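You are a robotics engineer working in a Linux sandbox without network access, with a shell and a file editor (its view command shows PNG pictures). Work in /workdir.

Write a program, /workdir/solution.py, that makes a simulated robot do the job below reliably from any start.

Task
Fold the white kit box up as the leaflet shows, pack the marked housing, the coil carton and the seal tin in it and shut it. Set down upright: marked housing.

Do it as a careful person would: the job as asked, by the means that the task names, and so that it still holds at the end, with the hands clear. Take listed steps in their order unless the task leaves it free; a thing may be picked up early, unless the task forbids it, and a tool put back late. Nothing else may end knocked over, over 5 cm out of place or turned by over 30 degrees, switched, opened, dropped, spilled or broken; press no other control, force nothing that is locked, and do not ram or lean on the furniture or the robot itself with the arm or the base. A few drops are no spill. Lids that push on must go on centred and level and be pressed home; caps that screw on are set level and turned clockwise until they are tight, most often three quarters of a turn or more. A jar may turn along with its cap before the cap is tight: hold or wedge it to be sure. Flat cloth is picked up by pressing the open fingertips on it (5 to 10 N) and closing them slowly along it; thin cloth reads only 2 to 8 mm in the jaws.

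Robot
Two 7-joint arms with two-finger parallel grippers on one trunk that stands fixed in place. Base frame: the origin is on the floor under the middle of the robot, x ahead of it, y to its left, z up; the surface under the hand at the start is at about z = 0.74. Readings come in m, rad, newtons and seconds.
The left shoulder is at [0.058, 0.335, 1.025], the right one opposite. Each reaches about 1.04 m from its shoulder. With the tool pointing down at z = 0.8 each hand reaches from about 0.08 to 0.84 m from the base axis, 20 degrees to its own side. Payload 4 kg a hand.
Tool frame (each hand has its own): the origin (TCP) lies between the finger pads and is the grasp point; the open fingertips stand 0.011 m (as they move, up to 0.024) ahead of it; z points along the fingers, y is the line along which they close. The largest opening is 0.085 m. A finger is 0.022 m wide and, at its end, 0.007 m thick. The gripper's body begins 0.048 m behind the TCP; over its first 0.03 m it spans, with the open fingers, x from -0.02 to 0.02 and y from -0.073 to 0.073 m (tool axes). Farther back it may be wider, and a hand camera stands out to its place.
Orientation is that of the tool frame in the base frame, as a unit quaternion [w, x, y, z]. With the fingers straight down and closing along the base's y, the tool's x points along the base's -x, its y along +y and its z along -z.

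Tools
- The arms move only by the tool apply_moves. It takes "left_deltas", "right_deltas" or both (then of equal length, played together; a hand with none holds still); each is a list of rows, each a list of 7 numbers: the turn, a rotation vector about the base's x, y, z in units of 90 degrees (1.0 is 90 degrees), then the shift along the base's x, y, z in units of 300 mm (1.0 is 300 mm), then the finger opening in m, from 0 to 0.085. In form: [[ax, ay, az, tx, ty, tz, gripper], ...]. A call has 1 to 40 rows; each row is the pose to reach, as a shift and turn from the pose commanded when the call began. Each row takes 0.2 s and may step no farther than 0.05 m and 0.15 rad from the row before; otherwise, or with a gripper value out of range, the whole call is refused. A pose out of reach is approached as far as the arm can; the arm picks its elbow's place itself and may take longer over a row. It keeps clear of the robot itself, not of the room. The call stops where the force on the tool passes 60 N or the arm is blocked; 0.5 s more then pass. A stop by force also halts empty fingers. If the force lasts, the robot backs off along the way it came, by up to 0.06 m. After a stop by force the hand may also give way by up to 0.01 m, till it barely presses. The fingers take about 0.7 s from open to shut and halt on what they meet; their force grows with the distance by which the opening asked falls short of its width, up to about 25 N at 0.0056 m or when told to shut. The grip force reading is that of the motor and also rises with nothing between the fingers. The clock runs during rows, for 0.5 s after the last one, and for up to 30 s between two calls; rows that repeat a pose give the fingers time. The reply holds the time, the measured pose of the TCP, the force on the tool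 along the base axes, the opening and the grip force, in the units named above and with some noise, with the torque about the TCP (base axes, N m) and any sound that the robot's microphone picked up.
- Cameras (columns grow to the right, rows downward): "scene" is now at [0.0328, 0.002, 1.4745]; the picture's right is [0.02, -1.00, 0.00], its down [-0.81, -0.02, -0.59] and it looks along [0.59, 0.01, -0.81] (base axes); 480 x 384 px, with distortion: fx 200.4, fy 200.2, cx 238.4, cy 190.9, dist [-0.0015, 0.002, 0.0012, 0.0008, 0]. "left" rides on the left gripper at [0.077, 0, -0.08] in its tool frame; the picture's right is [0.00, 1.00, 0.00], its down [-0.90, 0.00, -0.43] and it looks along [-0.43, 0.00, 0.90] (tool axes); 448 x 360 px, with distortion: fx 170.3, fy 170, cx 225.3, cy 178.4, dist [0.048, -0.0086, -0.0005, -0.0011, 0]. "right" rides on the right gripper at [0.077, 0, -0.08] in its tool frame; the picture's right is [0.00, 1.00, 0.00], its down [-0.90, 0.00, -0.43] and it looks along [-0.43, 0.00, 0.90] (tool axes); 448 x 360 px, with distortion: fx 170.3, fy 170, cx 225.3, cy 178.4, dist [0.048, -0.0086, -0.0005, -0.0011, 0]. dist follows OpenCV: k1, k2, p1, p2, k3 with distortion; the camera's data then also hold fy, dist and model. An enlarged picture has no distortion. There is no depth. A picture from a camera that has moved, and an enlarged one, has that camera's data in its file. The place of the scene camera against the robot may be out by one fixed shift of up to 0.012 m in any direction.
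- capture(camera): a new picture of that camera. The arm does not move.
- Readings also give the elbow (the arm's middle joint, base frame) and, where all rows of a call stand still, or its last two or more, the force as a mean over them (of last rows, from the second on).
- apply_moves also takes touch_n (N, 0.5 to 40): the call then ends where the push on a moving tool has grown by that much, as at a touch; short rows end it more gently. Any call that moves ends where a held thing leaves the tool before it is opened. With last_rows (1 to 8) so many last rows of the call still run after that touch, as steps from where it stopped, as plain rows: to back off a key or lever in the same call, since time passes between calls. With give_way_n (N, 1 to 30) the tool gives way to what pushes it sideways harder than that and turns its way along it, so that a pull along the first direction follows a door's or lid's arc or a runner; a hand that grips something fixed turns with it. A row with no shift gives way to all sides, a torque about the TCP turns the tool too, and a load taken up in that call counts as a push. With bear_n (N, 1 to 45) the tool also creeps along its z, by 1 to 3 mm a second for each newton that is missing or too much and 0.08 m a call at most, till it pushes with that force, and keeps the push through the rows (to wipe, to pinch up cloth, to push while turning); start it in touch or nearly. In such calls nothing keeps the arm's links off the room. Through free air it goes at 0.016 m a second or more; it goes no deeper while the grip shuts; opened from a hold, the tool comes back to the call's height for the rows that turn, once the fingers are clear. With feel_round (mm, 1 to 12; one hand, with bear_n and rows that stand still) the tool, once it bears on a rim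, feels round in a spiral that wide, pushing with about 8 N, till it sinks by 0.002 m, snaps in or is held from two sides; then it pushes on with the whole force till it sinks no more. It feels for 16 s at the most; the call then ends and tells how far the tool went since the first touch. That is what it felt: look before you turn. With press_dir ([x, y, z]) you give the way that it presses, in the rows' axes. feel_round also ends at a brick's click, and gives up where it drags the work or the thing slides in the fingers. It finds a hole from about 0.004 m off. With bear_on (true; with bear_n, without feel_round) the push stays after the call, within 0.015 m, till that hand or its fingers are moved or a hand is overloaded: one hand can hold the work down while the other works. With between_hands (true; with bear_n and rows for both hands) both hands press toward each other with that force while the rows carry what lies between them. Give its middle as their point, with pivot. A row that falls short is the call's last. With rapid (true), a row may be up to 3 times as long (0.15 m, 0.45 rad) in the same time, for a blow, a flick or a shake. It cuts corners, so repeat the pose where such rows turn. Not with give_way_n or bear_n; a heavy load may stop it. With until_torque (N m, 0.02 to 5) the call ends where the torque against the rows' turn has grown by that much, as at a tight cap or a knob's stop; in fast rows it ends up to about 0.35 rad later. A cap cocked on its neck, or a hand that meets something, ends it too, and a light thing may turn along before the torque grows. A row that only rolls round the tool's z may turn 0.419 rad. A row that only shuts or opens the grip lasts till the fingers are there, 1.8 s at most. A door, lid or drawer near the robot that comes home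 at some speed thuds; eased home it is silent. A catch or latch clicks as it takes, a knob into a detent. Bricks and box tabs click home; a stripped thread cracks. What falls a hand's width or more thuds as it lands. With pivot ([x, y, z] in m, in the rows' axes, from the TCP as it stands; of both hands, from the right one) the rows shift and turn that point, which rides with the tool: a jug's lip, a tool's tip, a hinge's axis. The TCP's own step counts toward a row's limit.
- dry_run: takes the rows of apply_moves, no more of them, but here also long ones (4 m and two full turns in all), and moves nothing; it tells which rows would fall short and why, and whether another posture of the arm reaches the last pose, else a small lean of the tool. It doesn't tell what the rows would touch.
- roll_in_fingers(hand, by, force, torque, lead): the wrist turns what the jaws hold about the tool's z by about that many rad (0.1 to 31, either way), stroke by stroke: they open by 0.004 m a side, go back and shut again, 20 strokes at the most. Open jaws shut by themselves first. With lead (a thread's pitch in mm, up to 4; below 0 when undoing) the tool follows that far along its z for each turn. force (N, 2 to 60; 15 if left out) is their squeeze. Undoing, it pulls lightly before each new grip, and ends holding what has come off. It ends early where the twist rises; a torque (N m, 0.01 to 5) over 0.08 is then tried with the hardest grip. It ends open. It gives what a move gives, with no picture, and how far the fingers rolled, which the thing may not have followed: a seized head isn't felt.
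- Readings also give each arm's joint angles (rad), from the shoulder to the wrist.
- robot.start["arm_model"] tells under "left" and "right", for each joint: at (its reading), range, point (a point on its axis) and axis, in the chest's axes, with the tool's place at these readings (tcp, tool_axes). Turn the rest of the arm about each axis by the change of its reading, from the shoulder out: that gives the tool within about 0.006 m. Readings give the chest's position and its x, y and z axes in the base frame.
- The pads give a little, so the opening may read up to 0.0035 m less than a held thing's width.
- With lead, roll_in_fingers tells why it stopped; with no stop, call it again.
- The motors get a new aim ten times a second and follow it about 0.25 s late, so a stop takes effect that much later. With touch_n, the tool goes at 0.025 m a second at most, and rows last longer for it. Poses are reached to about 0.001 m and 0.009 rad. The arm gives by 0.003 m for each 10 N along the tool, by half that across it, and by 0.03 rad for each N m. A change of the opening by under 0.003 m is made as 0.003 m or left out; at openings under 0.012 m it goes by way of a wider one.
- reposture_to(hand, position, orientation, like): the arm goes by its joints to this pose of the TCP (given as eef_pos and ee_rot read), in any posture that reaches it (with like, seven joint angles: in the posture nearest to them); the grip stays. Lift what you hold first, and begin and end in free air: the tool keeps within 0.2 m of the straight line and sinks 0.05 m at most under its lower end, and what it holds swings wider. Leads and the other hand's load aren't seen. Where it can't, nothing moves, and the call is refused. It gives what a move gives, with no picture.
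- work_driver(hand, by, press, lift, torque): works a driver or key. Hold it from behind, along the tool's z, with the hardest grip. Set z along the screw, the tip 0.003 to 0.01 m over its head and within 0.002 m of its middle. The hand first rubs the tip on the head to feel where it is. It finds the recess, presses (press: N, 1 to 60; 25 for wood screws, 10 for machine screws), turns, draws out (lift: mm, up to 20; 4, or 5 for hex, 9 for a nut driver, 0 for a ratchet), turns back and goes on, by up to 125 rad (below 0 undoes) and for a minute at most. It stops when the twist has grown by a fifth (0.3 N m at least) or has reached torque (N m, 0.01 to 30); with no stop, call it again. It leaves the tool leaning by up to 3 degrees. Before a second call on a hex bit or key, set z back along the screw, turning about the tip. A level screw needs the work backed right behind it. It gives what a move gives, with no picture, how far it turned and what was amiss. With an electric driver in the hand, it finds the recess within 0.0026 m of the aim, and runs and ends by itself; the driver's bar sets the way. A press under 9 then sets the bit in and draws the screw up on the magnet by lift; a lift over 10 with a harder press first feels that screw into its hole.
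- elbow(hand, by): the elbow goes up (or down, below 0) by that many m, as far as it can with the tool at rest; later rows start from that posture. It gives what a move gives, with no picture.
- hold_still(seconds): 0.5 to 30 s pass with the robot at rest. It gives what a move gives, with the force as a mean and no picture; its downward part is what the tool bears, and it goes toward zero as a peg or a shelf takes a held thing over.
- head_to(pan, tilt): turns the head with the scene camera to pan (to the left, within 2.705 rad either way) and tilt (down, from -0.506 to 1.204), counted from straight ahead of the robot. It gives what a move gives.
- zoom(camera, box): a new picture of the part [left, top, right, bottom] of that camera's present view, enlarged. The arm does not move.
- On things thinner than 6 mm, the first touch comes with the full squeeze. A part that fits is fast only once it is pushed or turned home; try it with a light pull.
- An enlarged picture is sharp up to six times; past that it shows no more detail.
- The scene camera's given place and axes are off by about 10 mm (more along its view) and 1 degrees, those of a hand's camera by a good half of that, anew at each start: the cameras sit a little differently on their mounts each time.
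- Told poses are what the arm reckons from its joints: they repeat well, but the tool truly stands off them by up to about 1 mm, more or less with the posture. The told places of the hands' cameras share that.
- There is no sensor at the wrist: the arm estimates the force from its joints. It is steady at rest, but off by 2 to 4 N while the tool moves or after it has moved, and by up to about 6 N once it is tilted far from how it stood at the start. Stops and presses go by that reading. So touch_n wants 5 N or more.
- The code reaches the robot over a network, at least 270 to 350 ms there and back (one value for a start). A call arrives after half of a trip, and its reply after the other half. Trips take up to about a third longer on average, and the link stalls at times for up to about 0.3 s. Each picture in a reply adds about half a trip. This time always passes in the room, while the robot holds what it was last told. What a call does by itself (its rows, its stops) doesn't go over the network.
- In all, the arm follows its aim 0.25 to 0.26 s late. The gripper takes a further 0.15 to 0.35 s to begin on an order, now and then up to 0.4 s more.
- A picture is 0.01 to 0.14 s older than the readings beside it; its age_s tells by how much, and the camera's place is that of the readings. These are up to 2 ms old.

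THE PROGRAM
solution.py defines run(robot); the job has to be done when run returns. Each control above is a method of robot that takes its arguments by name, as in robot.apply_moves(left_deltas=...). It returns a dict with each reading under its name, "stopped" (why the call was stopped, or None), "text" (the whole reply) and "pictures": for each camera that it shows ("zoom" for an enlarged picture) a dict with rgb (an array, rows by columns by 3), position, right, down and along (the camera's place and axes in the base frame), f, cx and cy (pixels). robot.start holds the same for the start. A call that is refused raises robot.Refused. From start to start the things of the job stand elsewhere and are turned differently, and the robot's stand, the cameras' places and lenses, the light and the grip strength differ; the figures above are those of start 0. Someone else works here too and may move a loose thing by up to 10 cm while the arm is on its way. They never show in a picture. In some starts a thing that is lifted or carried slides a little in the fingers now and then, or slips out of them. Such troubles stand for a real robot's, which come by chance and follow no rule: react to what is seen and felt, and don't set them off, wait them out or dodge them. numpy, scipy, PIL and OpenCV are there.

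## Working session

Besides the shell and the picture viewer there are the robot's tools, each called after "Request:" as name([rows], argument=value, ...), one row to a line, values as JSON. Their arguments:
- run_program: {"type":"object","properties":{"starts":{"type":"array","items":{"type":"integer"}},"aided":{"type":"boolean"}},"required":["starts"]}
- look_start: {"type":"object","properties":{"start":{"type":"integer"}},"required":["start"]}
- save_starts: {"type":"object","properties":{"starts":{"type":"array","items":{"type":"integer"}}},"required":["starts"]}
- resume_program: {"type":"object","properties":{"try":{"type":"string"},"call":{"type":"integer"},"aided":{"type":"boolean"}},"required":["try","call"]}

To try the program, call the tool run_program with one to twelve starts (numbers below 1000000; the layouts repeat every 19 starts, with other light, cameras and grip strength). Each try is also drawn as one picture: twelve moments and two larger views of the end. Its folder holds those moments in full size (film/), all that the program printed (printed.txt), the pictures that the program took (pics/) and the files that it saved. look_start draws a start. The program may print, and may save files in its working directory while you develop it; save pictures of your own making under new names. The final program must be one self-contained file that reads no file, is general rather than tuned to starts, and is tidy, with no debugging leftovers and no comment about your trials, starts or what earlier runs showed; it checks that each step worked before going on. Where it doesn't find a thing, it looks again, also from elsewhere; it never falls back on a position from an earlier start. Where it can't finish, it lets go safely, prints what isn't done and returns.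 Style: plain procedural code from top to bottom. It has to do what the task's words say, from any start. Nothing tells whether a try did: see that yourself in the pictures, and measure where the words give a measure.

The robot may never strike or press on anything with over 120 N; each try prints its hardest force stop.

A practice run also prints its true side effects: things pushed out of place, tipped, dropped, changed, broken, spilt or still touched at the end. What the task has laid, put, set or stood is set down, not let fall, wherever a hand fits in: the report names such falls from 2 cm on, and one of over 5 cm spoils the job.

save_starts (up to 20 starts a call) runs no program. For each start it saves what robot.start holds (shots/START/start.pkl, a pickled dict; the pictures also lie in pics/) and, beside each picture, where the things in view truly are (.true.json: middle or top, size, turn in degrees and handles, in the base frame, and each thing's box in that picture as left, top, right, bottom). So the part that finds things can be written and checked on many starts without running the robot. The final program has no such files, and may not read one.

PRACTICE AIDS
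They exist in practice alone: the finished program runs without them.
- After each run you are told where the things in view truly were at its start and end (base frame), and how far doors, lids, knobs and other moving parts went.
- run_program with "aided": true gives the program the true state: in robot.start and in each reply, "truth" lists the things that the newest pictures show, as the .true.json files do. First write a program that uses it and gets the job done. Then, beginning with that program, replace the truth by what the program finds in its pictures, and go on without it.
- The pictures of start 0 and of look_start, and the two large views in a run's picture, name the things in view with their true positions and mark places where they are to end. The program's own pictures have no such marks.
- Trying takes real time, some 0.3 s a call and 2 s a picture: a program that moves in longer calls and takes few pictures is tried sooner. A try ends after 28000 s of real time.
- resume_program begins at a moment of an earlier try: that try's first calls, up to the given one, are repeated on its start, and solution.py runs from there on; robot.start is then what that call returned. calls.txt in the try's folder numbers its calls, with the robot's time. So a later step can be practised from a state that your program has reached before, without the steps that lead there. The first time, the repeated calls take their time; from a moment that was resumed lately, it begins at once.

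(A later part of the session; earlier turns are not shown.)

View /tmp/a111.png

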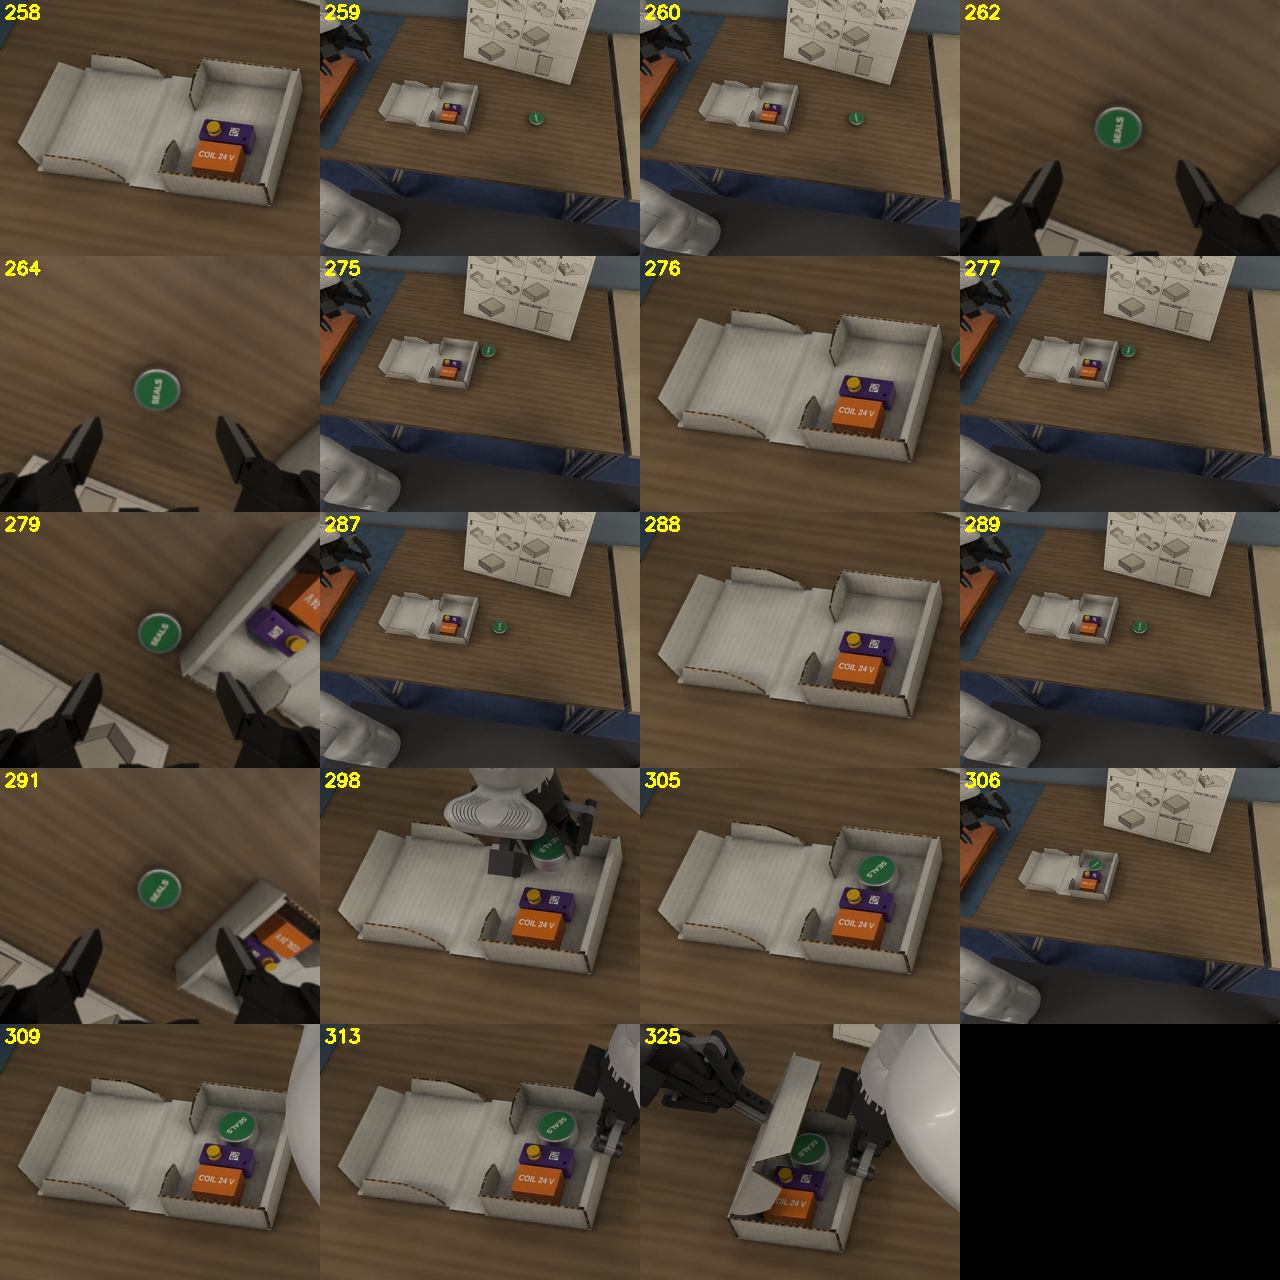

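View /tmp/a113.png

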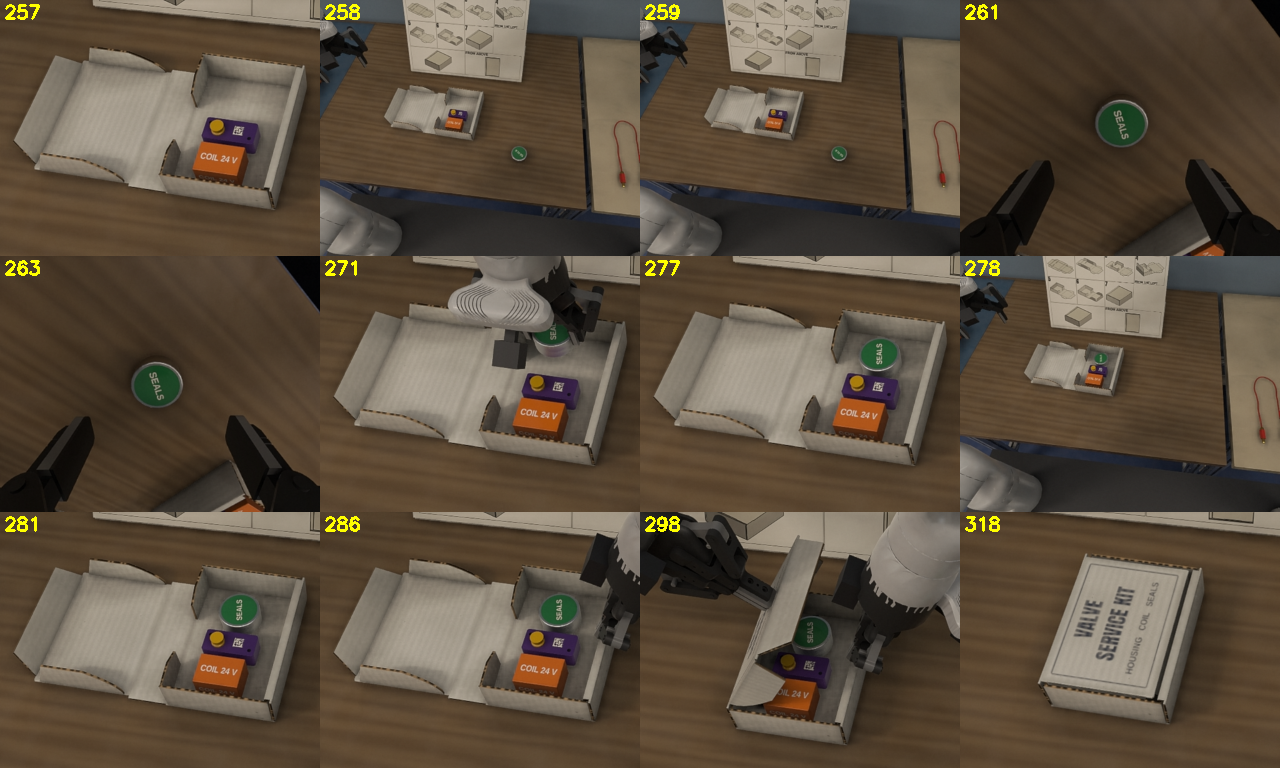

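Request:
run_program(starts=[120,121,122,123,124,125,126,127,128])

```text
start 120: the program ran to its end; ended at 647 s after 278 calls; force stops 0; side effects: none; picture: runs/072_start120/film.png
truly, at the start (base frame, m): white kit box middle [0.4, 0.19, 0.741], turned 38.0 degrees; marked housing middle [0.641, -0.087, 0.756], turned 68.0 degrees; white kit box inside top [0.399, 0.192, 0.743], turned 38.0 degrees; coil carton middle [0.563, -0.047, 0.755], turned 69.0 degrees; seal tin middle [0.446, -0.07, 0.75], turned -101.0 degrees; leaflet middle [0.744, 0.282, 0.873], turned -84.0 degrees; white kit box right side middle [0.482, 0.253, 0.741], turned to 0.0 degrees (shut 90.0, open 0.0); white kit box right back ear middle [0.431, 0.318, 0.741], turned to 0.0 degrees (shut 90.0, open 0.0); white kit box right front ear middle [0.534, 0.186, 0.741], turned to -0.0 degrees (shut 90.0, open 0.0); white kit box right lid wing middle [0.374, 0.377, 0.741], turned to 0.0 degrees (shut 90.0, open 0.0); white kit box back wall middle [0.35, 0.256, 0.741], turned to -0.0 degrees (shut 90.0, open 0.0); white kit box lid middle [0.302, 0.318, 0.741], turned to -0.0 degrees (shut 90.0, open 0.0); white kit box front wall middle [0.451, 0.124, 0.741], turned to -0.0 degrees (shut 90.0, open 0.0); white kit box left front ear middle [0.371, 0.06, 0.741], turned to -0.0 degrees (shut 90.0, open 0.0); white kit box inner wall middle [0.481, 0.085, 0.741], turned to -0.0 degrees (shut 90.0, open 0.0); white kit box wall top middle [0.466, 0.105, 0.741], turned to -0.0 degrees (shut 90.0, open 0.0)
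truly, at the end (base frame, m): white kit box middle [0.461, 0.209, 0.741], turned 1.0 degrees; marked housing middle [0.456, 0.216, 0.759], turned 91.0 degrees; white kit box inside top [0.461, 0.211, 0.743], turned 1.0 degrees; coil carton middle [0.416, 0.214, 0.758], turned 91.0 degrees; seal tin middle [0.502, 0.216, 0.753], turned -122.0 degrees; yellow plug middle [0.341, -0.375, 0.747], turned -90.0 degrees; red plug middle [0.341, -0.315, 0.747], turned -90.0 degrees; red air hose middle [0.46, -0.285, 0.743]; red plug middle [0.341, -0.255, 0.747], turned -90.0 degrees; white kit box back wall middle [0.46, 0.272, 0.763], turned to 87.0 degrees (shut 90.0, open 0.0); white kit box right back ear middle [0.517, 0.268, 0.763], turned to 89.3 degrees (shut 90.0, open 0.0); white kit box lid middle [0.461, 0.216, 0.784], turned to 93.1 degrees (shut 90.0, open 0.0); white kit box left lid wing middle [0.384, 0.212, 0.769], turned to 91.4 degrees (shut 90.0, open 0.0); white kit box left side middle [0.379, 0.208, 0.763], turned to 89.3 degrees (shut 90.0, open 0.0); white kit box right lid wing middle [0.537, 0.215, 0.769], turned to 91.9 degrees (shut 90.0, open 0.0); white kit box right side middle [0.543, 0.21, 0.763], turned to 89.3 degrees (shut 90.0, open 0.0)
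truly, parts that move: white kit box right side turns from 90 (shut) to 0 (open) degrees: 0 at the start, 0 to 136.1 on the way, 89.3 at the end; white kit box right back ear turns from 90 (shut) to 0 (open) degrees: 0 at the start, -3.5 to 154.1 on the way, 89.3 at the end; white kit box right front ear turns from 90 (shut) to 0 (open) degrees: -0 at the start, -3.5 to 155.1 on the way, 89.5 at the end; white kit box right lid wing turns from 90 (shut) to 0 (open) degrees: 0 at the start, 0 to 157.6 on the way, 91.9 at the end; white kit box back wall turns from 90 (shut) to 0 (open) degrees: -0 at the start, -0.5 to 90.6 on the way, 87 at the end; white kit box lid turns from 90 (shut) to 0 (open) degrees: -0 at the start, -0.1 to 93.1 on the way, 93.1 at the end; white kit box front wall turns from 90 (shut) to 0 (open) degrees: -0 at the start, -0 to 92.6 on the way, 89.3 at the end; white kit box left front ear turns from 90 (shut) to 0 (open) degrees: -0 at the start, -5 to 154 on the way, 89.5 at the end
The box is folded, packed and shut.

start 121: the program ran to its end; ended at 634 s after 273 calls; force stops 0; side effects: none; picture: runs/072_start121/film.png
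truly, at the start (base frame, m): white kit box middle [0.388, 0.206, 0.741], turned 20.0 degrees; marked housing middle [0.345, -0.037, 0.756], turned 142.0 degrees; white kit box inside top [0.388, 0.208, 0.743], turned 20.0 degrees; coil carton middle [0.253, 0.061, 0.755], turned -116.0 degrees; seal tin middle [0.575, -0.082, 0.75], turned -62.0 degrees; white kit box right lid wing middle [0.42, 0.392, 0.741], turned to 0.0 degrees (shut 90.0, open 0.0); white kit box right back ear middle [0.457, 0.319, 0.741], turned to 0.0 degrees (shut 90.0, open 0.0); leaflet middle [0.725, 0.228, 0.873], turned -101.0 degrees; white kit box right side middle [0.485, 0.241, 0.741], turned to 0.0 degrees (shut 90.0, open 0.0); white kit box lid middle [0.333, 0.358, 0.741], turned to -0.0 degrees (shut 90.0, open 0.0); white kit box inner wall middle [0.433, 0.081, 0.741], turned to 0.0 degrees (shut 90.0, open 0.0); white kit box lid flap middle [0.308, 0.427, 0.741], turned to 0.0 degrees (shut 90.0, open 0.0); white kit box back wall middle [0.36, 0.284, 0.741], turned to -0.0 degrees (shut 90.0, open 0.0); white kit box wall top middle [0.425, 0.104, 0.741], turned to -0.0 degrees (shut 90.0, open 0.0); red air hose middle [0.41, -0.335, 0.743]; red plug middle [0.291, -0.305, 0.747], turned -90.0 degrees
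truly, at the end (base frame, m): white kit box middle [0.43, 0.234, 0.741], turned 3.0 degrees; white kit box inside top [0.43, 0.236, 0.743], turned 3.0 degrees; red air hose middle [0.41, -0.335, 0.743]; red plug middle [0.291, -0.365, 0.747], turned -90.0 degrees; yellow plug middle [0.291, -0.425, 0.747], turned -90.0 degrees; white kit box back wall middle [0.427, 0.297, 0.763], turned to 87.1 degrees (shut 90.0, open 0.0); red plug middle [0.291, -0.305, 0.747], turned -90.0 degrees; white kit box left back ear middle [0.37, 0.29, 0.763], turned to 89.3 degrees (shut 90.0, open 0.0); white kit box right back ear middle [0.484, 0.295, 0.763], turned to 89.3 degrees (shut 90.0, open 0.0); white kit box lid middle [0.429, 0.241, 0.784], turned to 93.3 degrees (shut 90.0, open 0.0); white kit box left lid wing middle [0.354, 0.235, 0.768], turned to 95.1 degrees (shut 90.0, open 0.0); white kit box left side middle [0.348, 0.23, 0.763], turned to 89.5 degrees (shut 90.0, open 0.0); white kit box right lid wing middle [0.505, 0.242, 0.768], turned to 95.5 degrees (shut 90.0, open 0.0); white kit box right side middle [0.511, 0.238, 0.763], turned to 89.5 degrees (shut 90.0, open 0.0); white kit box wall top middle [0.432, 0.176, 0.784], turned to 92.7 degrees (shut 90.0, open 0.0); white kit box lid flap middle [0.432, 0.184, 0.767], turned to 86.1 degrees (shut 90.0, open 0.0)
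truly, parts that move: white kit box right lid wing turns from 90 (shut) to 0 (open) degrees: 0 at the start, 0 to 162.8 on the way, 95.5 at the end; white kit box right back ear turns from 90 (shut) to 0 (open) degrees: 0 at the start, -3.5 to 154.1 on the way, 89.3 at the end; white kit box right side turns from 90 (shut) to 0 (open) degrees: 0 at the start, 0 to 136.1 on the way, 89.5 at the end; white kit box lid turns from 90 (shut) to 0 (open) degrees: -0 at the start, -0.2 to 93.3 on the way, 93.3 at the end; white kit box inner wall turns from 90 (shut) to 0 (open) degrees: 0 at the start, 0 to 122.2 on the way, 86.4 at the end; white kit box lid flap turns from 90 (shut) to 0 (open) degrees: 0 at the start, 0 to 111.9 on the way, 86.1 at the end; white kit box back wall turns from 90 (shut) to 0 (open) degrees: -0 at the start, -0.5 to 90.6 on the way, 87.1 at the end; white kit box wall top turns from 90 (shut) to 0 (open) degrees: -0 at the start, -0 to 95 on the way, 92.7 at the end
The box is folded, packed and shut.

start 122: the program ran to its end; ended at 782 s after 319 calls; force stops 0; side effects: none; picture: runs/072_start122/film.png
truly, at the start (base frame, m): white kit box middle [0.376, 0.166, 0.741], turned 175.0 degrees; marked housing middle [0.296, -0.183, 0.756], turned -79.0 degrees; white kit box inside top [0.376, 0.164, 0.743], turned 175.0 degrees; coil carton middle [0.518, -0.125, 0.755], turned -56.0 degrees; seal tin middle [0.439, -0.143, 0.75], turned -28.0 degrees; white kit box left front ear middle [0.486, 0.243, 0.741], turned to -0.0 degrees (shut 90.0, open 0.0); leaflet middle [0.696, 0.179, 0.873], turned -103.0 degrees; white kit box left side middle [0.479, 0.158, 0.741], turned to 0.0 degrees (shut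 90.0, open 0.0); white kit box front wall middle [0.383, 0.249, 0.741], turned to -0.0 degrees (shut 90.0, open 0.0); white kit box wall top middle [0.385, 0.274, 0.741], turned to -0.0 degrees (shut 90.0, open 0.0); white kit box inner wall middle [0.387, 0.298, 0.741], turned to 0.0 degrees (shut 90.0, open 0.0); white kit box left back ear middle [0.472, 0.075, 0.741], turned to 0.0 degrees (shut 90.0, open 0.0); white kit box back wall middle [0.369, 0.083, 0.741], turned to -0.0 degrees (shut 90.0, open 0.0); white kit box right front ear middle [0.281, 0.259, 0.741], turned to -0.0 degrees (shut 90.0, open 0.0); white kit box left lid wing middle [0.455, -0.005, 0.741], turned to 0.0 degrees (shut 90.0, open 0.0); white kit box lid flap middle [0.357, -0.068, 0.741], turned to 0.0 degrees (shut 90.0, open 0.0)
truly, at the end (base frame, m): white kit box middle [0.389, 0.148, 0.741], turned 3.0 degrees; white kit box inside top [0.389, 0.15, 0.743], turned 3.0 degrees; coil carton middle [0.344, 0.151, 0.758], turned -86.0 degrees; seal tin middle [0.429, 0.158, 0.753], turned -40.0 degrees; red air hose middle [0.41, -0.385, 0.743]; red plug middle [0.291, -0.355, 0.747], turned -90.0 degrees; red plug middle [0.291, -0.415, 0.747], turned -90.0 degrees; yellow plug middle [0.291, -0.475, 0.747], turned -90.0 degrees; white kit box back wall middle [0.386, 0.211, 0.763], turned to 87.1 degrees (shut 90.0, open 0.0); white kit box right back ear middle [0.444, 0.209, 0.763], turned to 89.3 degrees (shut 90.0, open 0.0); white kit box left back ear middle [0.329, 0.204, 0.763], turned to 89.3 degrees (shut 90.0, open 0.0); white kit box lid middle [0.389, 0.155, 0.784], turned to 92.9 degrees (shut 90.0, open 0.0); white kit box right lid wing middle [0.465, 0.156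, 0.769], turned to 95.3 degrees (shut 90.0, open 0.0); white kit box right side middle [0.471, 0.152, 0.763], turned to 89.6 degrees (shut 90.0, open 0.0); white kit box left lid wing middle [0.313, 0.149, 0.769], turned to 94.2 degrees (shut 90.0, open 0.0); white kit box left side middle [0.308, 0.144, 0.763], turned to 89.6 degrees (shut 90.0, open 0.0)
truly, parts that move: white kit box left front ear turns from 90 (shut) to 0 (open) degrees: -0 at the start, -5.1 to 153.7 on the way, 89.5 at the end; white kit box left side turns from 90 (shut) to 0 (open) degrees: 0 at the start, 0 to 136.9 on the way, 89.6 at the end; white kit box front wall turns from 90 (shut) to 0 (open) degrees: -0 at the start, -0 to 91 on the way, 89.3 at the end; white kit box wall top turns from 90 (shut) to 0 (open) degrees: -0 at the start, -0 to 95.9 on the way, 93.3 at the end; white kit box inner wall turns from 90 (shut) to 0 (open) degrees: 0 at the start, 0 to 121.5 on the way, 85.8 at the end; white kit box left back ear turns from 90 (shut) to 0 (open) degrees: 0 at the start, -5.1 to 154.1 on the way, 89.3 at the end; white kit box back wall turns from 90 (shut) to 0 (open) degrees: -0 at the start, -1.5 to 90.6 on the way, 87.1 at the end; white kit box right front ear turns from 90 (shut) to 0 (open) degrees: -0 at the start, -4.8 to 155.4 on the way, 89.5 at the end
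The box is folded, packed and shut.

start 123: the program ran to its end; ended at 647 s after 270 calls; force stops 0; side effects: none; picture: runs/072_start123/film.png
truly, at the start (base frame, m): white kit box middle [0.458, 0.259, 0.741], turned -13.0 degrees; marked housing middle [0.495, -0.148, 0.756], turned -162.0 degrees; white kit box inside top [0.458, 0.261, 0.743], turned -13.0 degrees; coil carton middle [0.524, -0.039, 0.755], turned 77.0 degrees; seal tin middle [0.377, 0.044, 0.75], turned -128.0 degrees; white kit box lid middle [0.494, 0.416, 0.741], turned to -0.0 degrees (shut 90.0, open 0.0); white kit box lid flap middle [0.51, 0.488, 0.741], turned to 0.0 degrees (shut 90.0, open 0.0); white kit box right lid wing middle [0.585, 0.398, 0.741], turned to 0.0 degrees (shut 90.0, open 0.0); white kit box back wall middle [0.476, 0.34, 0.741], turned to -0.0 degrees (shut 90.0, open 0.0); white kit box left lid wing middle [0.404, 0.44, 0.741], turned to 0.0 degrees (shut 90.0, open 0.0); white kit box right back ear middle [0.576, 0.317, 0.741], turned to 0.0 degrees (shut 90.0, open 0.0); white kit box left back ear middle [0.376, 0.363, 0.741], turned to 0.0 degrees (shut 90.0, open 0.0); white kit box right side middle [0.558, 0.236, 0.741], turned to 0.0 degrees (shut 90.0, open 0.0); leaflet middle [0.777, 0.264, 0.873], turned -88.0 degrees; white kit box left side middle [0.357, 0.282, 0.741], turned to 0.0 degrees (shut 90.0, open 0.0); red air hose middle [0.46, -0.335, 0.743]
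truly, at the end (base frame, m): white kit box middle [0.467, 0.258, 0.741], turned -4.0 degrees; white kit box inside top [0.467, 0.26, 0.743], turned -4.0 degrees; coil carton middle [0.422, 0.266, 0.758], turned 86.0 degrees; seal tin middle [0.509, 0.26, 0.753], turned -170.0 degrees; red plug middle [0.341, -0.365, 0.747], turned -90.0 degrees; yellow plug middle [0.341, -0.425, 0.747], turned -90.0 degrees; red air hose middle [0.46, -0.335, 0.743]; red plug middle [0.341, -0.305, 0.747], turned -90.0 degrees; white kit box left back ear middle [0.414, 0.32, 0.763], turned to 89.3 degrees (shut 90.0, open 0.0); white kit box back wall middle [0.471, 0.321, 0.763], turned to 87.0 degrees (shut 90.0, open 0.0); white kit box lid middle [0.468, 0.265, 0.784], turned to 92.9 degrees (shut 90.0, open 0.0); white kit box left lid wing middle [0.392, 0.267, 0.769], turned to 94.4 degrees (shut 90.0, open 0.0); white kit box left side middle [0.386, 0.263, 0.763], turned to 89.3 degrees (shut 90.0, open 0.0); white kit box right back ear middle [0.528, 0.313, 0.763], turned to 89.3 degrees (shut 90.0, open 0.0); white kit box right lid wing middle [0.543, 0.258, 0.769], turned to 93.3 degrees (shut 90.0, open 0.0); white kit box wall top middle [0.463, 0.2, 0.784], turned to 90.8 degrees (shut 90.0, open 0.0)
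truly, parts that move: white kit box lid turns from 90 (shut) to 0 (open) degrees: -0 at the start, -0.2 to 92.9 on the way, 92.9 at the end; white kit box lid flap turns from 90 (shut) to 0 (open) degrees: 0 at the start, 0 to 98 on the way, 86.4 at the end; white kit box right lid wing turns from 90 (shut) to 0 (open) degrees: 0 at the start, 0 to 159.3 on the way, 93.3 at the end; white kit box back wall turns from 90 (shut) to 0 (open) degrees: -0 at the start, -0.4 to 90.6 on the way, 87 at the end; white kit box left lid wing turns from 90 (shut) to 0 (open) degrees: 0 at the start, 0 to 160.7 on the way, 94.4 at the end; white kit box right back ear turns from 90 (shut) to 0 (open) degrees: 0 at the start, -4.6 to 155.8 on the way, 89.3 at the end; white kit box left back ear turns from 90 (shut) to 0 (open) degrees: 0 at the start, -6.6 to 152.5 on the way, 89.3 at the end; white kit box right side turns from 90 (shut) to 0 (open) degrees: 0 at the start, 0 to 136.6 on the way, 89.3 at the end
The box is folded, packed and shut.

start 124: the program ran to its end; ended at 644 s after 276 calls; force stops 0; side effects: none; picture: runs/072_start124/film.png
truly, at the start (base frame, m): white kit box middle [0.396, 0.129, 0.741], turned -2.0 degrees; marked housing middle [0.517, -0.022, 0.756], turned -158.0 degrees; white kit box inside top [0.396, 0.131, 0.743], turned -2.0 degrees; coil carton middle [0.625, -0.094, 0.755], turned -75.0 degrees; seal tin middle [0.287, -0.056, 0.75], turned -16.0 degrees; red air hose middle [0.41, -0.335, 0.743]; white kit box right lid wing middle [0.494, 0.29, 0.741], turned to 0.0 degrees (shut 90.0, open 0.0); white kit box lid middle [0.402, 0.29, 0.741], turned to -0.0 degrees (shut 90.0, open 0.0);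 white kit box lid flap middle [0.404, 0.364, 0.741], turned to 0.0 degrees (shut 90.0, open 0.0); white kit box right back ear middle [0.502, 0.208, 0.741], turned to 0.0 degrees (shut 90.0, open 0.0); white kit box back wall middle [0.399, 0.212, 0.741], turned to -0.0 degrees (shut 90.0, open 0.0); red plug middle [0.291, -0.305, 0.747], turned -90.0 degrees; white kit box inner wall middle [0.391, -0.003, 0.741], turned to 0.0 degrees (shut 90.0, open 0.0); white kit box left lid wing middle [0.309, 0.296, 0.741], turned to 0.0 degrees (shut 90.0, open 0.0); white kit box right front ear middle [0.496, 0.04, 0.741], turned to -0.0 degrees (shut 90.0, open 0.0); white kit box wall top middle [0.392, 0.021, 0.741], turned to -0.0 degrees (shut 90.0, open 0.0)
truly, at the end (base frame, m): white kit box middle [0.437, 0.188, 0.741], turned -1.0 degrees; marked housing middle [0.432, 0.194, 0.759], turned 90.0 degrees; white kit box inside top [0.437, 0.19, 0.743], turned -1.0 degrees; coil carton middle [0.391, 0.194, 0.758], turned -90.0 degrees; seal tin middle [0.478, 0.193, 0.753], turned -55.0 degrees; red air hose middle [0.41, -0.335, 0.743]; red plug middle [0.291, -0.365, 0.747], turned -90.0 degrees; yellow plug middle [0.291, -0.425, 0.747], turned -90.0 degrees; red plug middle [0.291, -0.305, 0.747], turned -90.0 degrees; white kit box back wall middle [0.437, 0.251, 0.763], turned to 87.0 degrees (shut 90.0, open 0.0); white kit box left back ear middle [0.38, 0.247, 0.763], turned to 89.3 degrees (shut 90.0, open 0.0); white kit box right back ear middle [0.495, 0.246, 0.763], turned to 89.3 degrees (shut 90.0, open 0.0); white kit box lid middle [0.437, 0.195, 0.785], turned to 92.5 degrees (shut 90.0, open 0.0); white kit box left lid wing middle [0.361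, 0.193, 0.769], turned to 92.8 degrees (shut 90.0, open 0.0); white kit box left side middle [0.355, 0.189, 0.763], turned to 89.5 degrees (shut 90.0, open 0.0); white kit box right lid wing middle [0.513, 0.192, 0.769], turned to 92.0 degrees (shut 90.0, open 0.0)
truly, parts that move: white kit box right lid wing turns from 90 (shut) to 0 (open) degrees: 0 at the start, 0 to 157.2 on the way, 92 at the end; white kit box lid turns from 90 (shut) to 0 (open) degrees: -0 at the start, -0.1 to 92.5 on the way, 92.5 at the end; white kit box lid flap turns from 90 (shut) to 0 (open) degrees: 0 at the start, 0 to 106 on the way, 86.8 at the end; white kit box right back ear turns from 90 (shut) to 0 (open) degrees: 0 at the start, -2.4 to 156.9 on the way, 89.3 at the end; white kit box back wall turns from 90 (shut) to 0 (open) degrees: -0 at the start, -0.4 to 90.6 on the way, 87 at the end; white kit box inner wall turns from 90 (shut) to 0 (open) degrees: 0 at the start, 0 to 122.2 on the way, 86.6 at the end; white kit box left lid wing turns from 90 (shut) to 0 (open) degrees: 0 at the start, 0 to 158.1 on the way, 92.8 at the end; white kit box right front ear turns from 90 (shut) to 0 (open) degrees: -0 at the start, -2.4 to 156 on the way, 89.5 at the end
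The box is folded, packed and shut.

start 125: the program ran to its end; ended at 731 s after 309 calls; force stops 0; side effects: none; picture: runs/072_start125/film.png
truly, at the start (base frame, m): white kit box middle [0.595, 0.2, 0.741], turned 174.0 degrees; marked housing middle [0.618, -0.145, 0.756], turned 75.0 degrees; white kit box inside top [0.595, 0.198, 0.743], turned 174.0 degrees; coil carton middle [0.535, -0.207, 0.755], turned 162.0 degrees; seal tin middle [0.758, -0.102, 0.75], turned 20.0 degrees; red plug middle [0.441, -0.405, 0.747], turned -90.0 degrees; white kit box right side middle [0.493, 0.21, 0.741], turned to 0.0 degrees (shut 90.0, open 0.0); white kit box lid flap middle [0.571, -0.034, 0.741], turned to 0.0 degrees (shut 90.0, open 0.0); red air hose middle [0.56, -0.435, 0.743]; white kit box right front ear middle [0.502, 0.295, 0.741], turned to -0.0 degrees (shut 90.0, open 0.0); white kit box right back ear middle [0.484, 0.128, 0.741], turned to 0.0 degrees (shut 90.0, open 0.0); red plug middle [0.441, -0.465, 0.747], turned -90.0 degrees; white kit box front wall middle [0.604, 0.283, 0.741], turned to -0.0 degrees (shut 90.0, open 0.0); white kit box wall top middle [0.606, 0.307, 0.741], turned to -0.0 degrees (shut 90.0, open 0.0); white kit box back wall middle [0.587, 0.117, 0.741], turned to -0.0 degrees (shut 90.0, open 0.0); white kit box inner wall middle [0.609, 0.332, 0.741], turned to 0.0 degrees (shut 90.0, open 0.0)
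truly, at the end (base frame, m): white kit box middle [0.507, 0.148, 0.741], turned 1.0 degrees; marked housing middle [0.502, 0.153, 0.759], turned 91.0 degrees; white kit box inside top [0.507, 0.15, 0.743], turned 1.0 degrees; coil carton middle [0.463, 0.151, 0.758], turned 91.0 degrees; seal tin middle [0.546, 0.154, 0.753], turned 14.0 degrees; red plug middle [0.441, -0.405, 0.747], turned -90.0 degrees; red plug middle [0.441, -0.465, 0.747], turned -90.0 degrees; yellow plug middle [0.441, -0.525, 0.747], turned -90.0 degrees; red air hose middle [0.56, -0.435, 0.743]; white kit box left back ear middle [0.449, 0.206, 0.763], turned to 89.3 degrees (shut 90.0, open 0.0); white kit box back wall middle [0.506, 0.211, 0.763], turned to 87.0 degrees (shut 90.0, open 0.0); white kit box right back ear middle [0.563, 0.207, 0.763], turned to 89.3 degrees (shut 90.0, open 0.0); white kit box left lid wing middle [0.43, 0.152, 0.769], turned to 92.9 degrees (shut 90.0, open 0.0); white kit box lid middle [0.507, 0.156, 0.785], turned to 92.6 degrees (shut 90.0, open 0.0); white kit box left side middle [0.425, 0.148, 0.763], turned to 89.6 degrees (shut 90.0, open 0.0); white kit box right lid wing middle [0.583, 0.154, 0.769], turned to 93.1 degrees (shut 90.0, open 0.0)
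truly, parts that move: white kit box right side turns from 90 (shut) to 0 (open) degrees: 0 at the start, 0 to 135.5 on the way, 89.6 at the end; white kit box lid flap turns from 90 (shut) to 0 (open) degrees: 0 at the start, 0 to 103.7 on the way, 86.7 at the end; white kit box right front ear turns from 90 (shut) to 0 (open) degrees: -0 at the start, -2.3 to 154.9 on the way, 89.5 at the end; white kit box right back ear turns from 90 (shut) to 0 (open) degrees: 0 at the start, -2.3 to 155.8 on the way, 89.3 at the end; white kit box front wall turns from 90 (shut) to 0 (open) degrees: -0 at the start, -0 to 91.5 on the way, 89.3 at the end; white kit box wall top turns from 90 (shut) to 0 (open) degrees: -0 at the start, -0 to 95.7 on the way, 93.1 at the end; white kit box back wall turns from 90 (shut) to 0 (open) degrees: -0 at the start, -0.6 to 90.6 on the way, 87 at the end; white kit box inner wall turns from 90 (shut) to 0 (open) degrees: 0 at the start, 0 to 122.1 on the way, 86 at the end
The box is folded, packed and shut.

start 126: the program ran to its end; ended at 626 s after 273 calls; force stops 0; side effects: none; picture: runs/072_start126/film.png
truly, at the start (base frame, m): white kit box middle [0.454, 0.152, 0.741], turned -3.0 degrees; marked housing middle [0.461, -0.198, 0.756], turned 101.0 degrees; white kit box inside top [0.454, 0.153, 0.743], turned -3.0 degrees; coil carton middle [0.374, -0.121, 0.755], turned 73.0 degrees; seal tin middle [0.57, -0.194, 0.75], turned -49.0 degrees; red air hose middle [0.46, -0.435, 0.743]; white kit box front wall middle [0.45, 0.069, 0.741], turned to -0.0 degrees (shut 90.0, open 0.0); white kit box wall top middle [0.449, 0.044, 0.741], turned to -0.0 degrees (shut 90.0, open 0.0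); white kit box left side middle [0.351, 0.157, 0.741], turned to 0.0 degrees (shut 90.0, open 0.0); white kit box inner wall middle [0.448, 0.019, 0.741], turned to 0.0 degrees (shut 90.0, open 0.0); white kit box left front ear middle [0.347, 0.072, 0.741], turned to -0.0 degrees (shut 90.0, open 0.0); red plug middle [0.341, -0.405, 0.747], turned -90.0 degrees; white kit box back wall middle [0.458, 0.235, 0.741], turned to -0.0 degrees (shut 90.0, open 0.0); white kit box right side middle [0.557, 0.147, 0.741], turned to 0.0 degrees (shut 90.0, open 0.0); white kit box right front ear middle [0.553, 0.062, 0.741], turned to -0.0 degrees (shut 90.0, open 0.0); white kit box left back ear middle [0.355, 0.239, 0.741], turned to 0.0 degrees (shut 90.0, open 0.0)
truly, at the end (base frame, m): white kit box middle [0.469, 0.151, 0.741], turned -3.0 degrees; marked housing middle [0.464, 0.157, 0.759], turned 87.0 degrees; white kit box inside top [0.469, 0.153, 0.743], turned -3.0 degrees; coil carton middle [0.423, 0.158, 0.758], turned 87.0 degrees; seal tin middle [0.509, 0.155, 0.753], turned -55.0 degrees; red plug middle [0.341, -0.405, 0.747], turned -90.0 degrees; red air hose middle [0.46, -0.435, 0.743]; red plug middle [0.341, -0.465, 0.747], turned -90.0 degrees; yellow plug middle [0.341, -0.525, 0.747], turned -90.0 degrees; white kit box left back ear middle [0.415, 0.213, 0.763], turned to 89.3 degrees (shut 90.0, open 0.0); white kit box back wall middle [0.472, 0.214, 0.763], turned to 87.0 degrees (shut 90.0, open 0.0); white kit box right back ear middle [0.529, 0.207, 0.763], turned to 89.3 degrees (shut 90.0, open 0.0); white kit box lid middle [0.469, 0.158, 0.785], turned to 92.7 degrees (shut 90.0, open 0.0); white kit box left lid wing middle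 [0.393, 0.16, 0.769], turned to 91.3 degrees (shut 90.0, open 0.0); white kit box left side middle [0.387, 0.156, 0.763], turned to 89.5 degrees (shut 90.0, open 0.0); white kit box right lid wing middle [0.545, 0.152, 0.769], turned to 94.3 degrees (shut 90.0, open 0.0)
truly, parts that move: white kit box front wall turns from 90 (shut) to 0 (open) degrees: -0 at the start, -0 to 91.6 on the way, 89.3 at the end; white kit box wall top turns from 90 (shut) to 0 (open) degrees: -0 at the start, -0 to 94.7 on the way, 92.6 at the end; white kit box left side turns from 90 (shut) to 0 (open) degrees: 0 at the start, 0 to 138.1 on the way, 89.5 at the end; white kit box inner wall turns from 90 (shut) to 0 (open) degrees: 0 at the start, 0 to 122.6 on the way, 86.5 at the end; white kit box left front ear turns from 90 (shut) to 0 (open) degrees: -0 at the start, -7.8 to 153.9 on the way, 89.5 at the end; white kit box back wall turns from 90 (shut) to 0 (open) degrees: -0 at the start, -0.3 to 90.6 on the way, 87 at the end; white kit box right side turns from 90 (shut) to 0 (open) degrees: 0 at the start, 0 to 136 on the way, 89.5 at the end; white kit box right front ear turns from 90 (shut) to 0 (open) degrees: -0 at the start, -3.3 to 154.8 on the way, 89.5 at the end
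The box is folded, packed and shut.

start 127: the program ran to its end; ended at 616 s after 274 calls; force stops 0; side effects: none; picture: runs/072_start127/film.png
truly, at the start (base frame, m): white kit box middle [0.398, 0.152, 0.741], turned 21.0 degrees; marked housing middle [0.637, -0.066, 0.756], turned 129.0 degrees; white kit box inside top [0.397, 0.154, 0.743], turned 21.0 degrees; coil carton middle [0.49, -0.106, 0.755], turned -169.0 degrees; seal tin middle [0.405, -0.111, 0.75], turned 32.0 degrees; white kit box right back ear middle [0.465, 0.265, 0.741], turned to 0.0 degrees (shut 90.0, open 0.0); white kit box right side middle [0.494, 0.188, 0.741], turned to 0.0 degrees (shut 90.0, open 0.0); white kit box right lid wing middle [0.427, 0.338, 0.741], turned to 0.0 degrees (shut 90.0, open 0.0); white kit box back wall middle [0.368, 0.23, 0.741], turned to -0.0 degrees (shut 90.0, open 0.0); white kit box right front ear middle [0.524, 0.108, 0.741], turned to -0.0 degrees (shut 90.0, open 0.0); white kit box lid middle [0.341, 0.303, 0.741], turned to -0.0 degrees (shut 90.0, open 0.0); red air hose middle [0.46, -0.385, 0.743]; white kit box front wall middle [0.427, 0.074, 0.741], turned to -0.0 degrees (shut 90.0, open 0.0); leaflet middle [0.773, 0.239, 0.873], turned -87.0 degrees; white kit box wall top middle [0.436, 0.051, 0.741], turned to -0.0 degrees (shut 90.0, open 0.0); red plug middle [0.341, -0.355, 0.747], turned -90.0 degrees
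truly, at the end (base frame, m): white kit box middle [0.475, 0.166, 0.741], turned 0.0 degrees; marked housing middle [0.468, 0.171, 0.759], turned 90.0 degrees; white kit box inside top [0.475, 0.168, 0.743], turned 0.0 degrees; coil carton middle [0.429, 0.172, 0.758], turned -91.0 degrees; seal tin middle [0.516, 0.171, 0.753], turned 11.0 degrees; red plug middle [0.341, -0.355, 0.747], turned -90.0 degrees; red plug middle [0.341, -0.415, 0.747], turned -90.0 degrees; red air hose middle [0.46, -0.385, 0.743]; yellow plug middle [0.341, -0.475, 0.747], turned -90.0 degrees; white kit box left back ear middle [0.418, 0.225, 0.763], turned to 89.3 degrees (shut 90.0, open 0.0); white kit box back wall middle [0.475, 0.229, 0.763], turned to 87.0 degrees (shut 90.0, open 0.0); white kit box right back ear middle [0.533, 0.225, 0.763], turned to 89.3 degrees (shut 90.0, open 0.0); white kit box lid middle [0.475, 0.173, 0.785], turned to 92.2 degrees (shut 90.0, open 0.0); white kit box left lid wing middle [0.399, 0.171, 0.77], turned to 92.1 degrees (shut 90.0, open 0.0); white kit box left side middle [0.393, 0.167, 0.763], turned to 89.6 degrees (shut 90.0, open 0.0); white kit box right lid wing middle [0.551, 0.17, 0.77], turned to 94.2 degrees (shut 90.0, open 0.0)
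truly, parts that move: white kit box right back ear turns from 90 (shut) to 0 (open) degrees: 0 at the start, -2 to 155.9 on the way, 89.3 at the end; white kit box right side turns from 90 (shut) to 0 (open) degrees: 0 at the start, 0 to 135.3 on the way, 89.5 at the end; white kit box right lid wing turns from 90 (shut) to 0 (open) degrees: 0 at the start, 0 to 160.8 on the way, 94.2 at the end; white kit box back wall turns from 90 (shut) to 0 (open) degrees: -0 at the start, -0.4 to 90.6 on the way, 87 at the end; white kit box right front ear turns from 90 (shut) to 0 (open) degrees: -0 at the start, -2 to 155.9 on the way, 89.5 at the end; white kit box lid turns from 90 (shut) to 0 (open) degrees: -0 at the start, -0.2 to 92.2 on the way, 92.2 at the end; white kit box front wall turns from 90 (shut) to 0 (open) degrees: -0 at the start, -0 to 91.2 on the way, 89.3 at the end; white kit box wall top turns from 90 (shut) to 0 (open) degrees: -0 at the start, -0 to 94.9 on the way, 92.7 at the end
The box is folded, packed and shut.

start 128: the program ran to its end; ended at 594 s after 270 calls; force stops 0; side effects: none; picture: runs/072_start128/film.png
truly, at the start (base frame, m): white kit box middle [0.363, 0.138, 0.741], turned -11.0 degrees; marked housing middle [0.266, -0.067, 0.756], turned -124.0 degrees; white kit box inside top [0.364, 0.14, 0.743], turned -11.0 degrees; coil carton middle [0.356, -0.143, 0.755], turned -89.0 degrees; seal tin middle [0.5, -0.079, 0.75], turned -103.0 degrees; white kit box right back ear middle [0.48, 0.199, 0.741], turned to 0.0 degrees (shut 90.0, open 0.0); white kit box right lid wing middle [0.486, 0.281, 0.741], turned to 0.0 degrees (shut 90.0, open 0.0); leaflet middle [0.711, 0.123,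 0.873], turned -98.0 degrees; white kit box right side middle [0.464, 0.118, 0.741], turned to 0.0 degrees (shut 90.0, open 0.0); white kit box back wall middle [0.379, 0.22, 0.741], turned to -0.0 degrees (shut 90.0, open 0.0); white kit box lid middle [0.394, 0.296, 0.741], turned to -0.0 degrees (shut 90.0, open 0.0); white kit box lid flap middle [0.409, 0.369, 0.741], turned to 0.0 degrees (shut 90.0, open 0.0); white kit box right front ear middle [0.448, 0.035, 0.741], turned to -0.0 degrees (shut 90.0, open 0.0); white kit box left lid wing middle [0.304, 0.317, 0.741], turned to 0.0 degrees (shut 90.0, open 0.0); white kit box left back ear middle [0.278, 0.239, 0.741], turned to 0.0 degrees (shut 90.0, open 0.0); white kit box front wall middle [0.347, 0.056, 0.741], turned to -0.0 degrees (shut 90.0, open 0.0)
truly, at the end (base frame, m): white kit box middle [0.426, 0.146, 0.741], turned -2.0 degrees; marked housing middle [0.422, 0.149, 0.759], turned -92.0 degrees; white kit box inside top [0.426, 0.148, 0.743], turned -2.0 degrees; coil carton middle [0.38, 0.152, 0.758], turned -93.0 degrees; seal tin middle [0.466, 0.15, 0.753], turned -123.0 degrees; red air hose middle [0.41, -0.435, 0.743]; red plug middle [0.291, -0.405, 0.747], turned -90.0 degrees; red plug middle [0.291, -0.465, 0.747], turned -90.0 degrees; yellow plug middle [0.291, -0.525, 0.747], turned -90.0 degrees; white kit box back wall middle [0.428, 0.209, 0.763], turned to 87.0 degrees (shut 90.0, open 0.0); white kit box left back ear middle [0.371, 0.206, 0.763], turned to 89.3 degrees (shut 90.0, open 0.0); white kit box right back ear middle [0.485, 0.203, 0.763], turned to 89.3 degrees (shut 90.0, open 0.0); white kit box lid middle [0.426, 0.153, 0.784], turned to 93.0 degrees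 (shut 90.0, open 0.0); white kit box left lid wing middle [0.35, 0.153, 0.769], turned to 92.2 degrees (shut 90.0, open 0.0); white kit box left side middle [0.344, 0.149, 0.763], turned to 89.4 degrees (shut 90.0, open 0.0); white kit box right lid wing middle [0.502, 0.148, 0.769], turned to 93.2 degrees (shut 90.0, open 0.0)
truly, parts that move: white kit box right back ear turns from 90 (shut) to 0 (open) degrees: 0 at the start, -5.9 to 153.9 on the way, 89.3 at the end; white kit box right lid wing turns from 90 (shut) to 0 (open) degrees: 0 at the start, 0 to 159.7 on the way, 93.2 at the end; white kit box right side turns from 90 (shut) to 0 (open) degrees: 0 at the start, 0 to 137.2 on the way, 89.4 at the end; white kit box back wall turns from 90 (shut) to 0 (open) degrees: -0 at the start, -0.5 to 90.6 on the way, 87 at the end; white kit box lid turns from 90 (shut) to 0 (open) degrees: -0 at the start, -0.1 to 93 on the way, 93 at the end; white kit box lid flap turns from 90 (shut) to 0 (open) degrees: 0 at the start, 0 to 111.7 on the way, 86.4 at the end; white kit box right front ear turns from 90 (shut) to 0 (open) degrees: -0 at the start, -5.9 to 155.5 on the way, 89.5 at the end; white kit box left lid wing turns from 90 (shut) to 0 (open) degrees: 0 at the start, 0 to 157.1 on the way, 92.2 at the end
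The box is folded, packed and shut.
```

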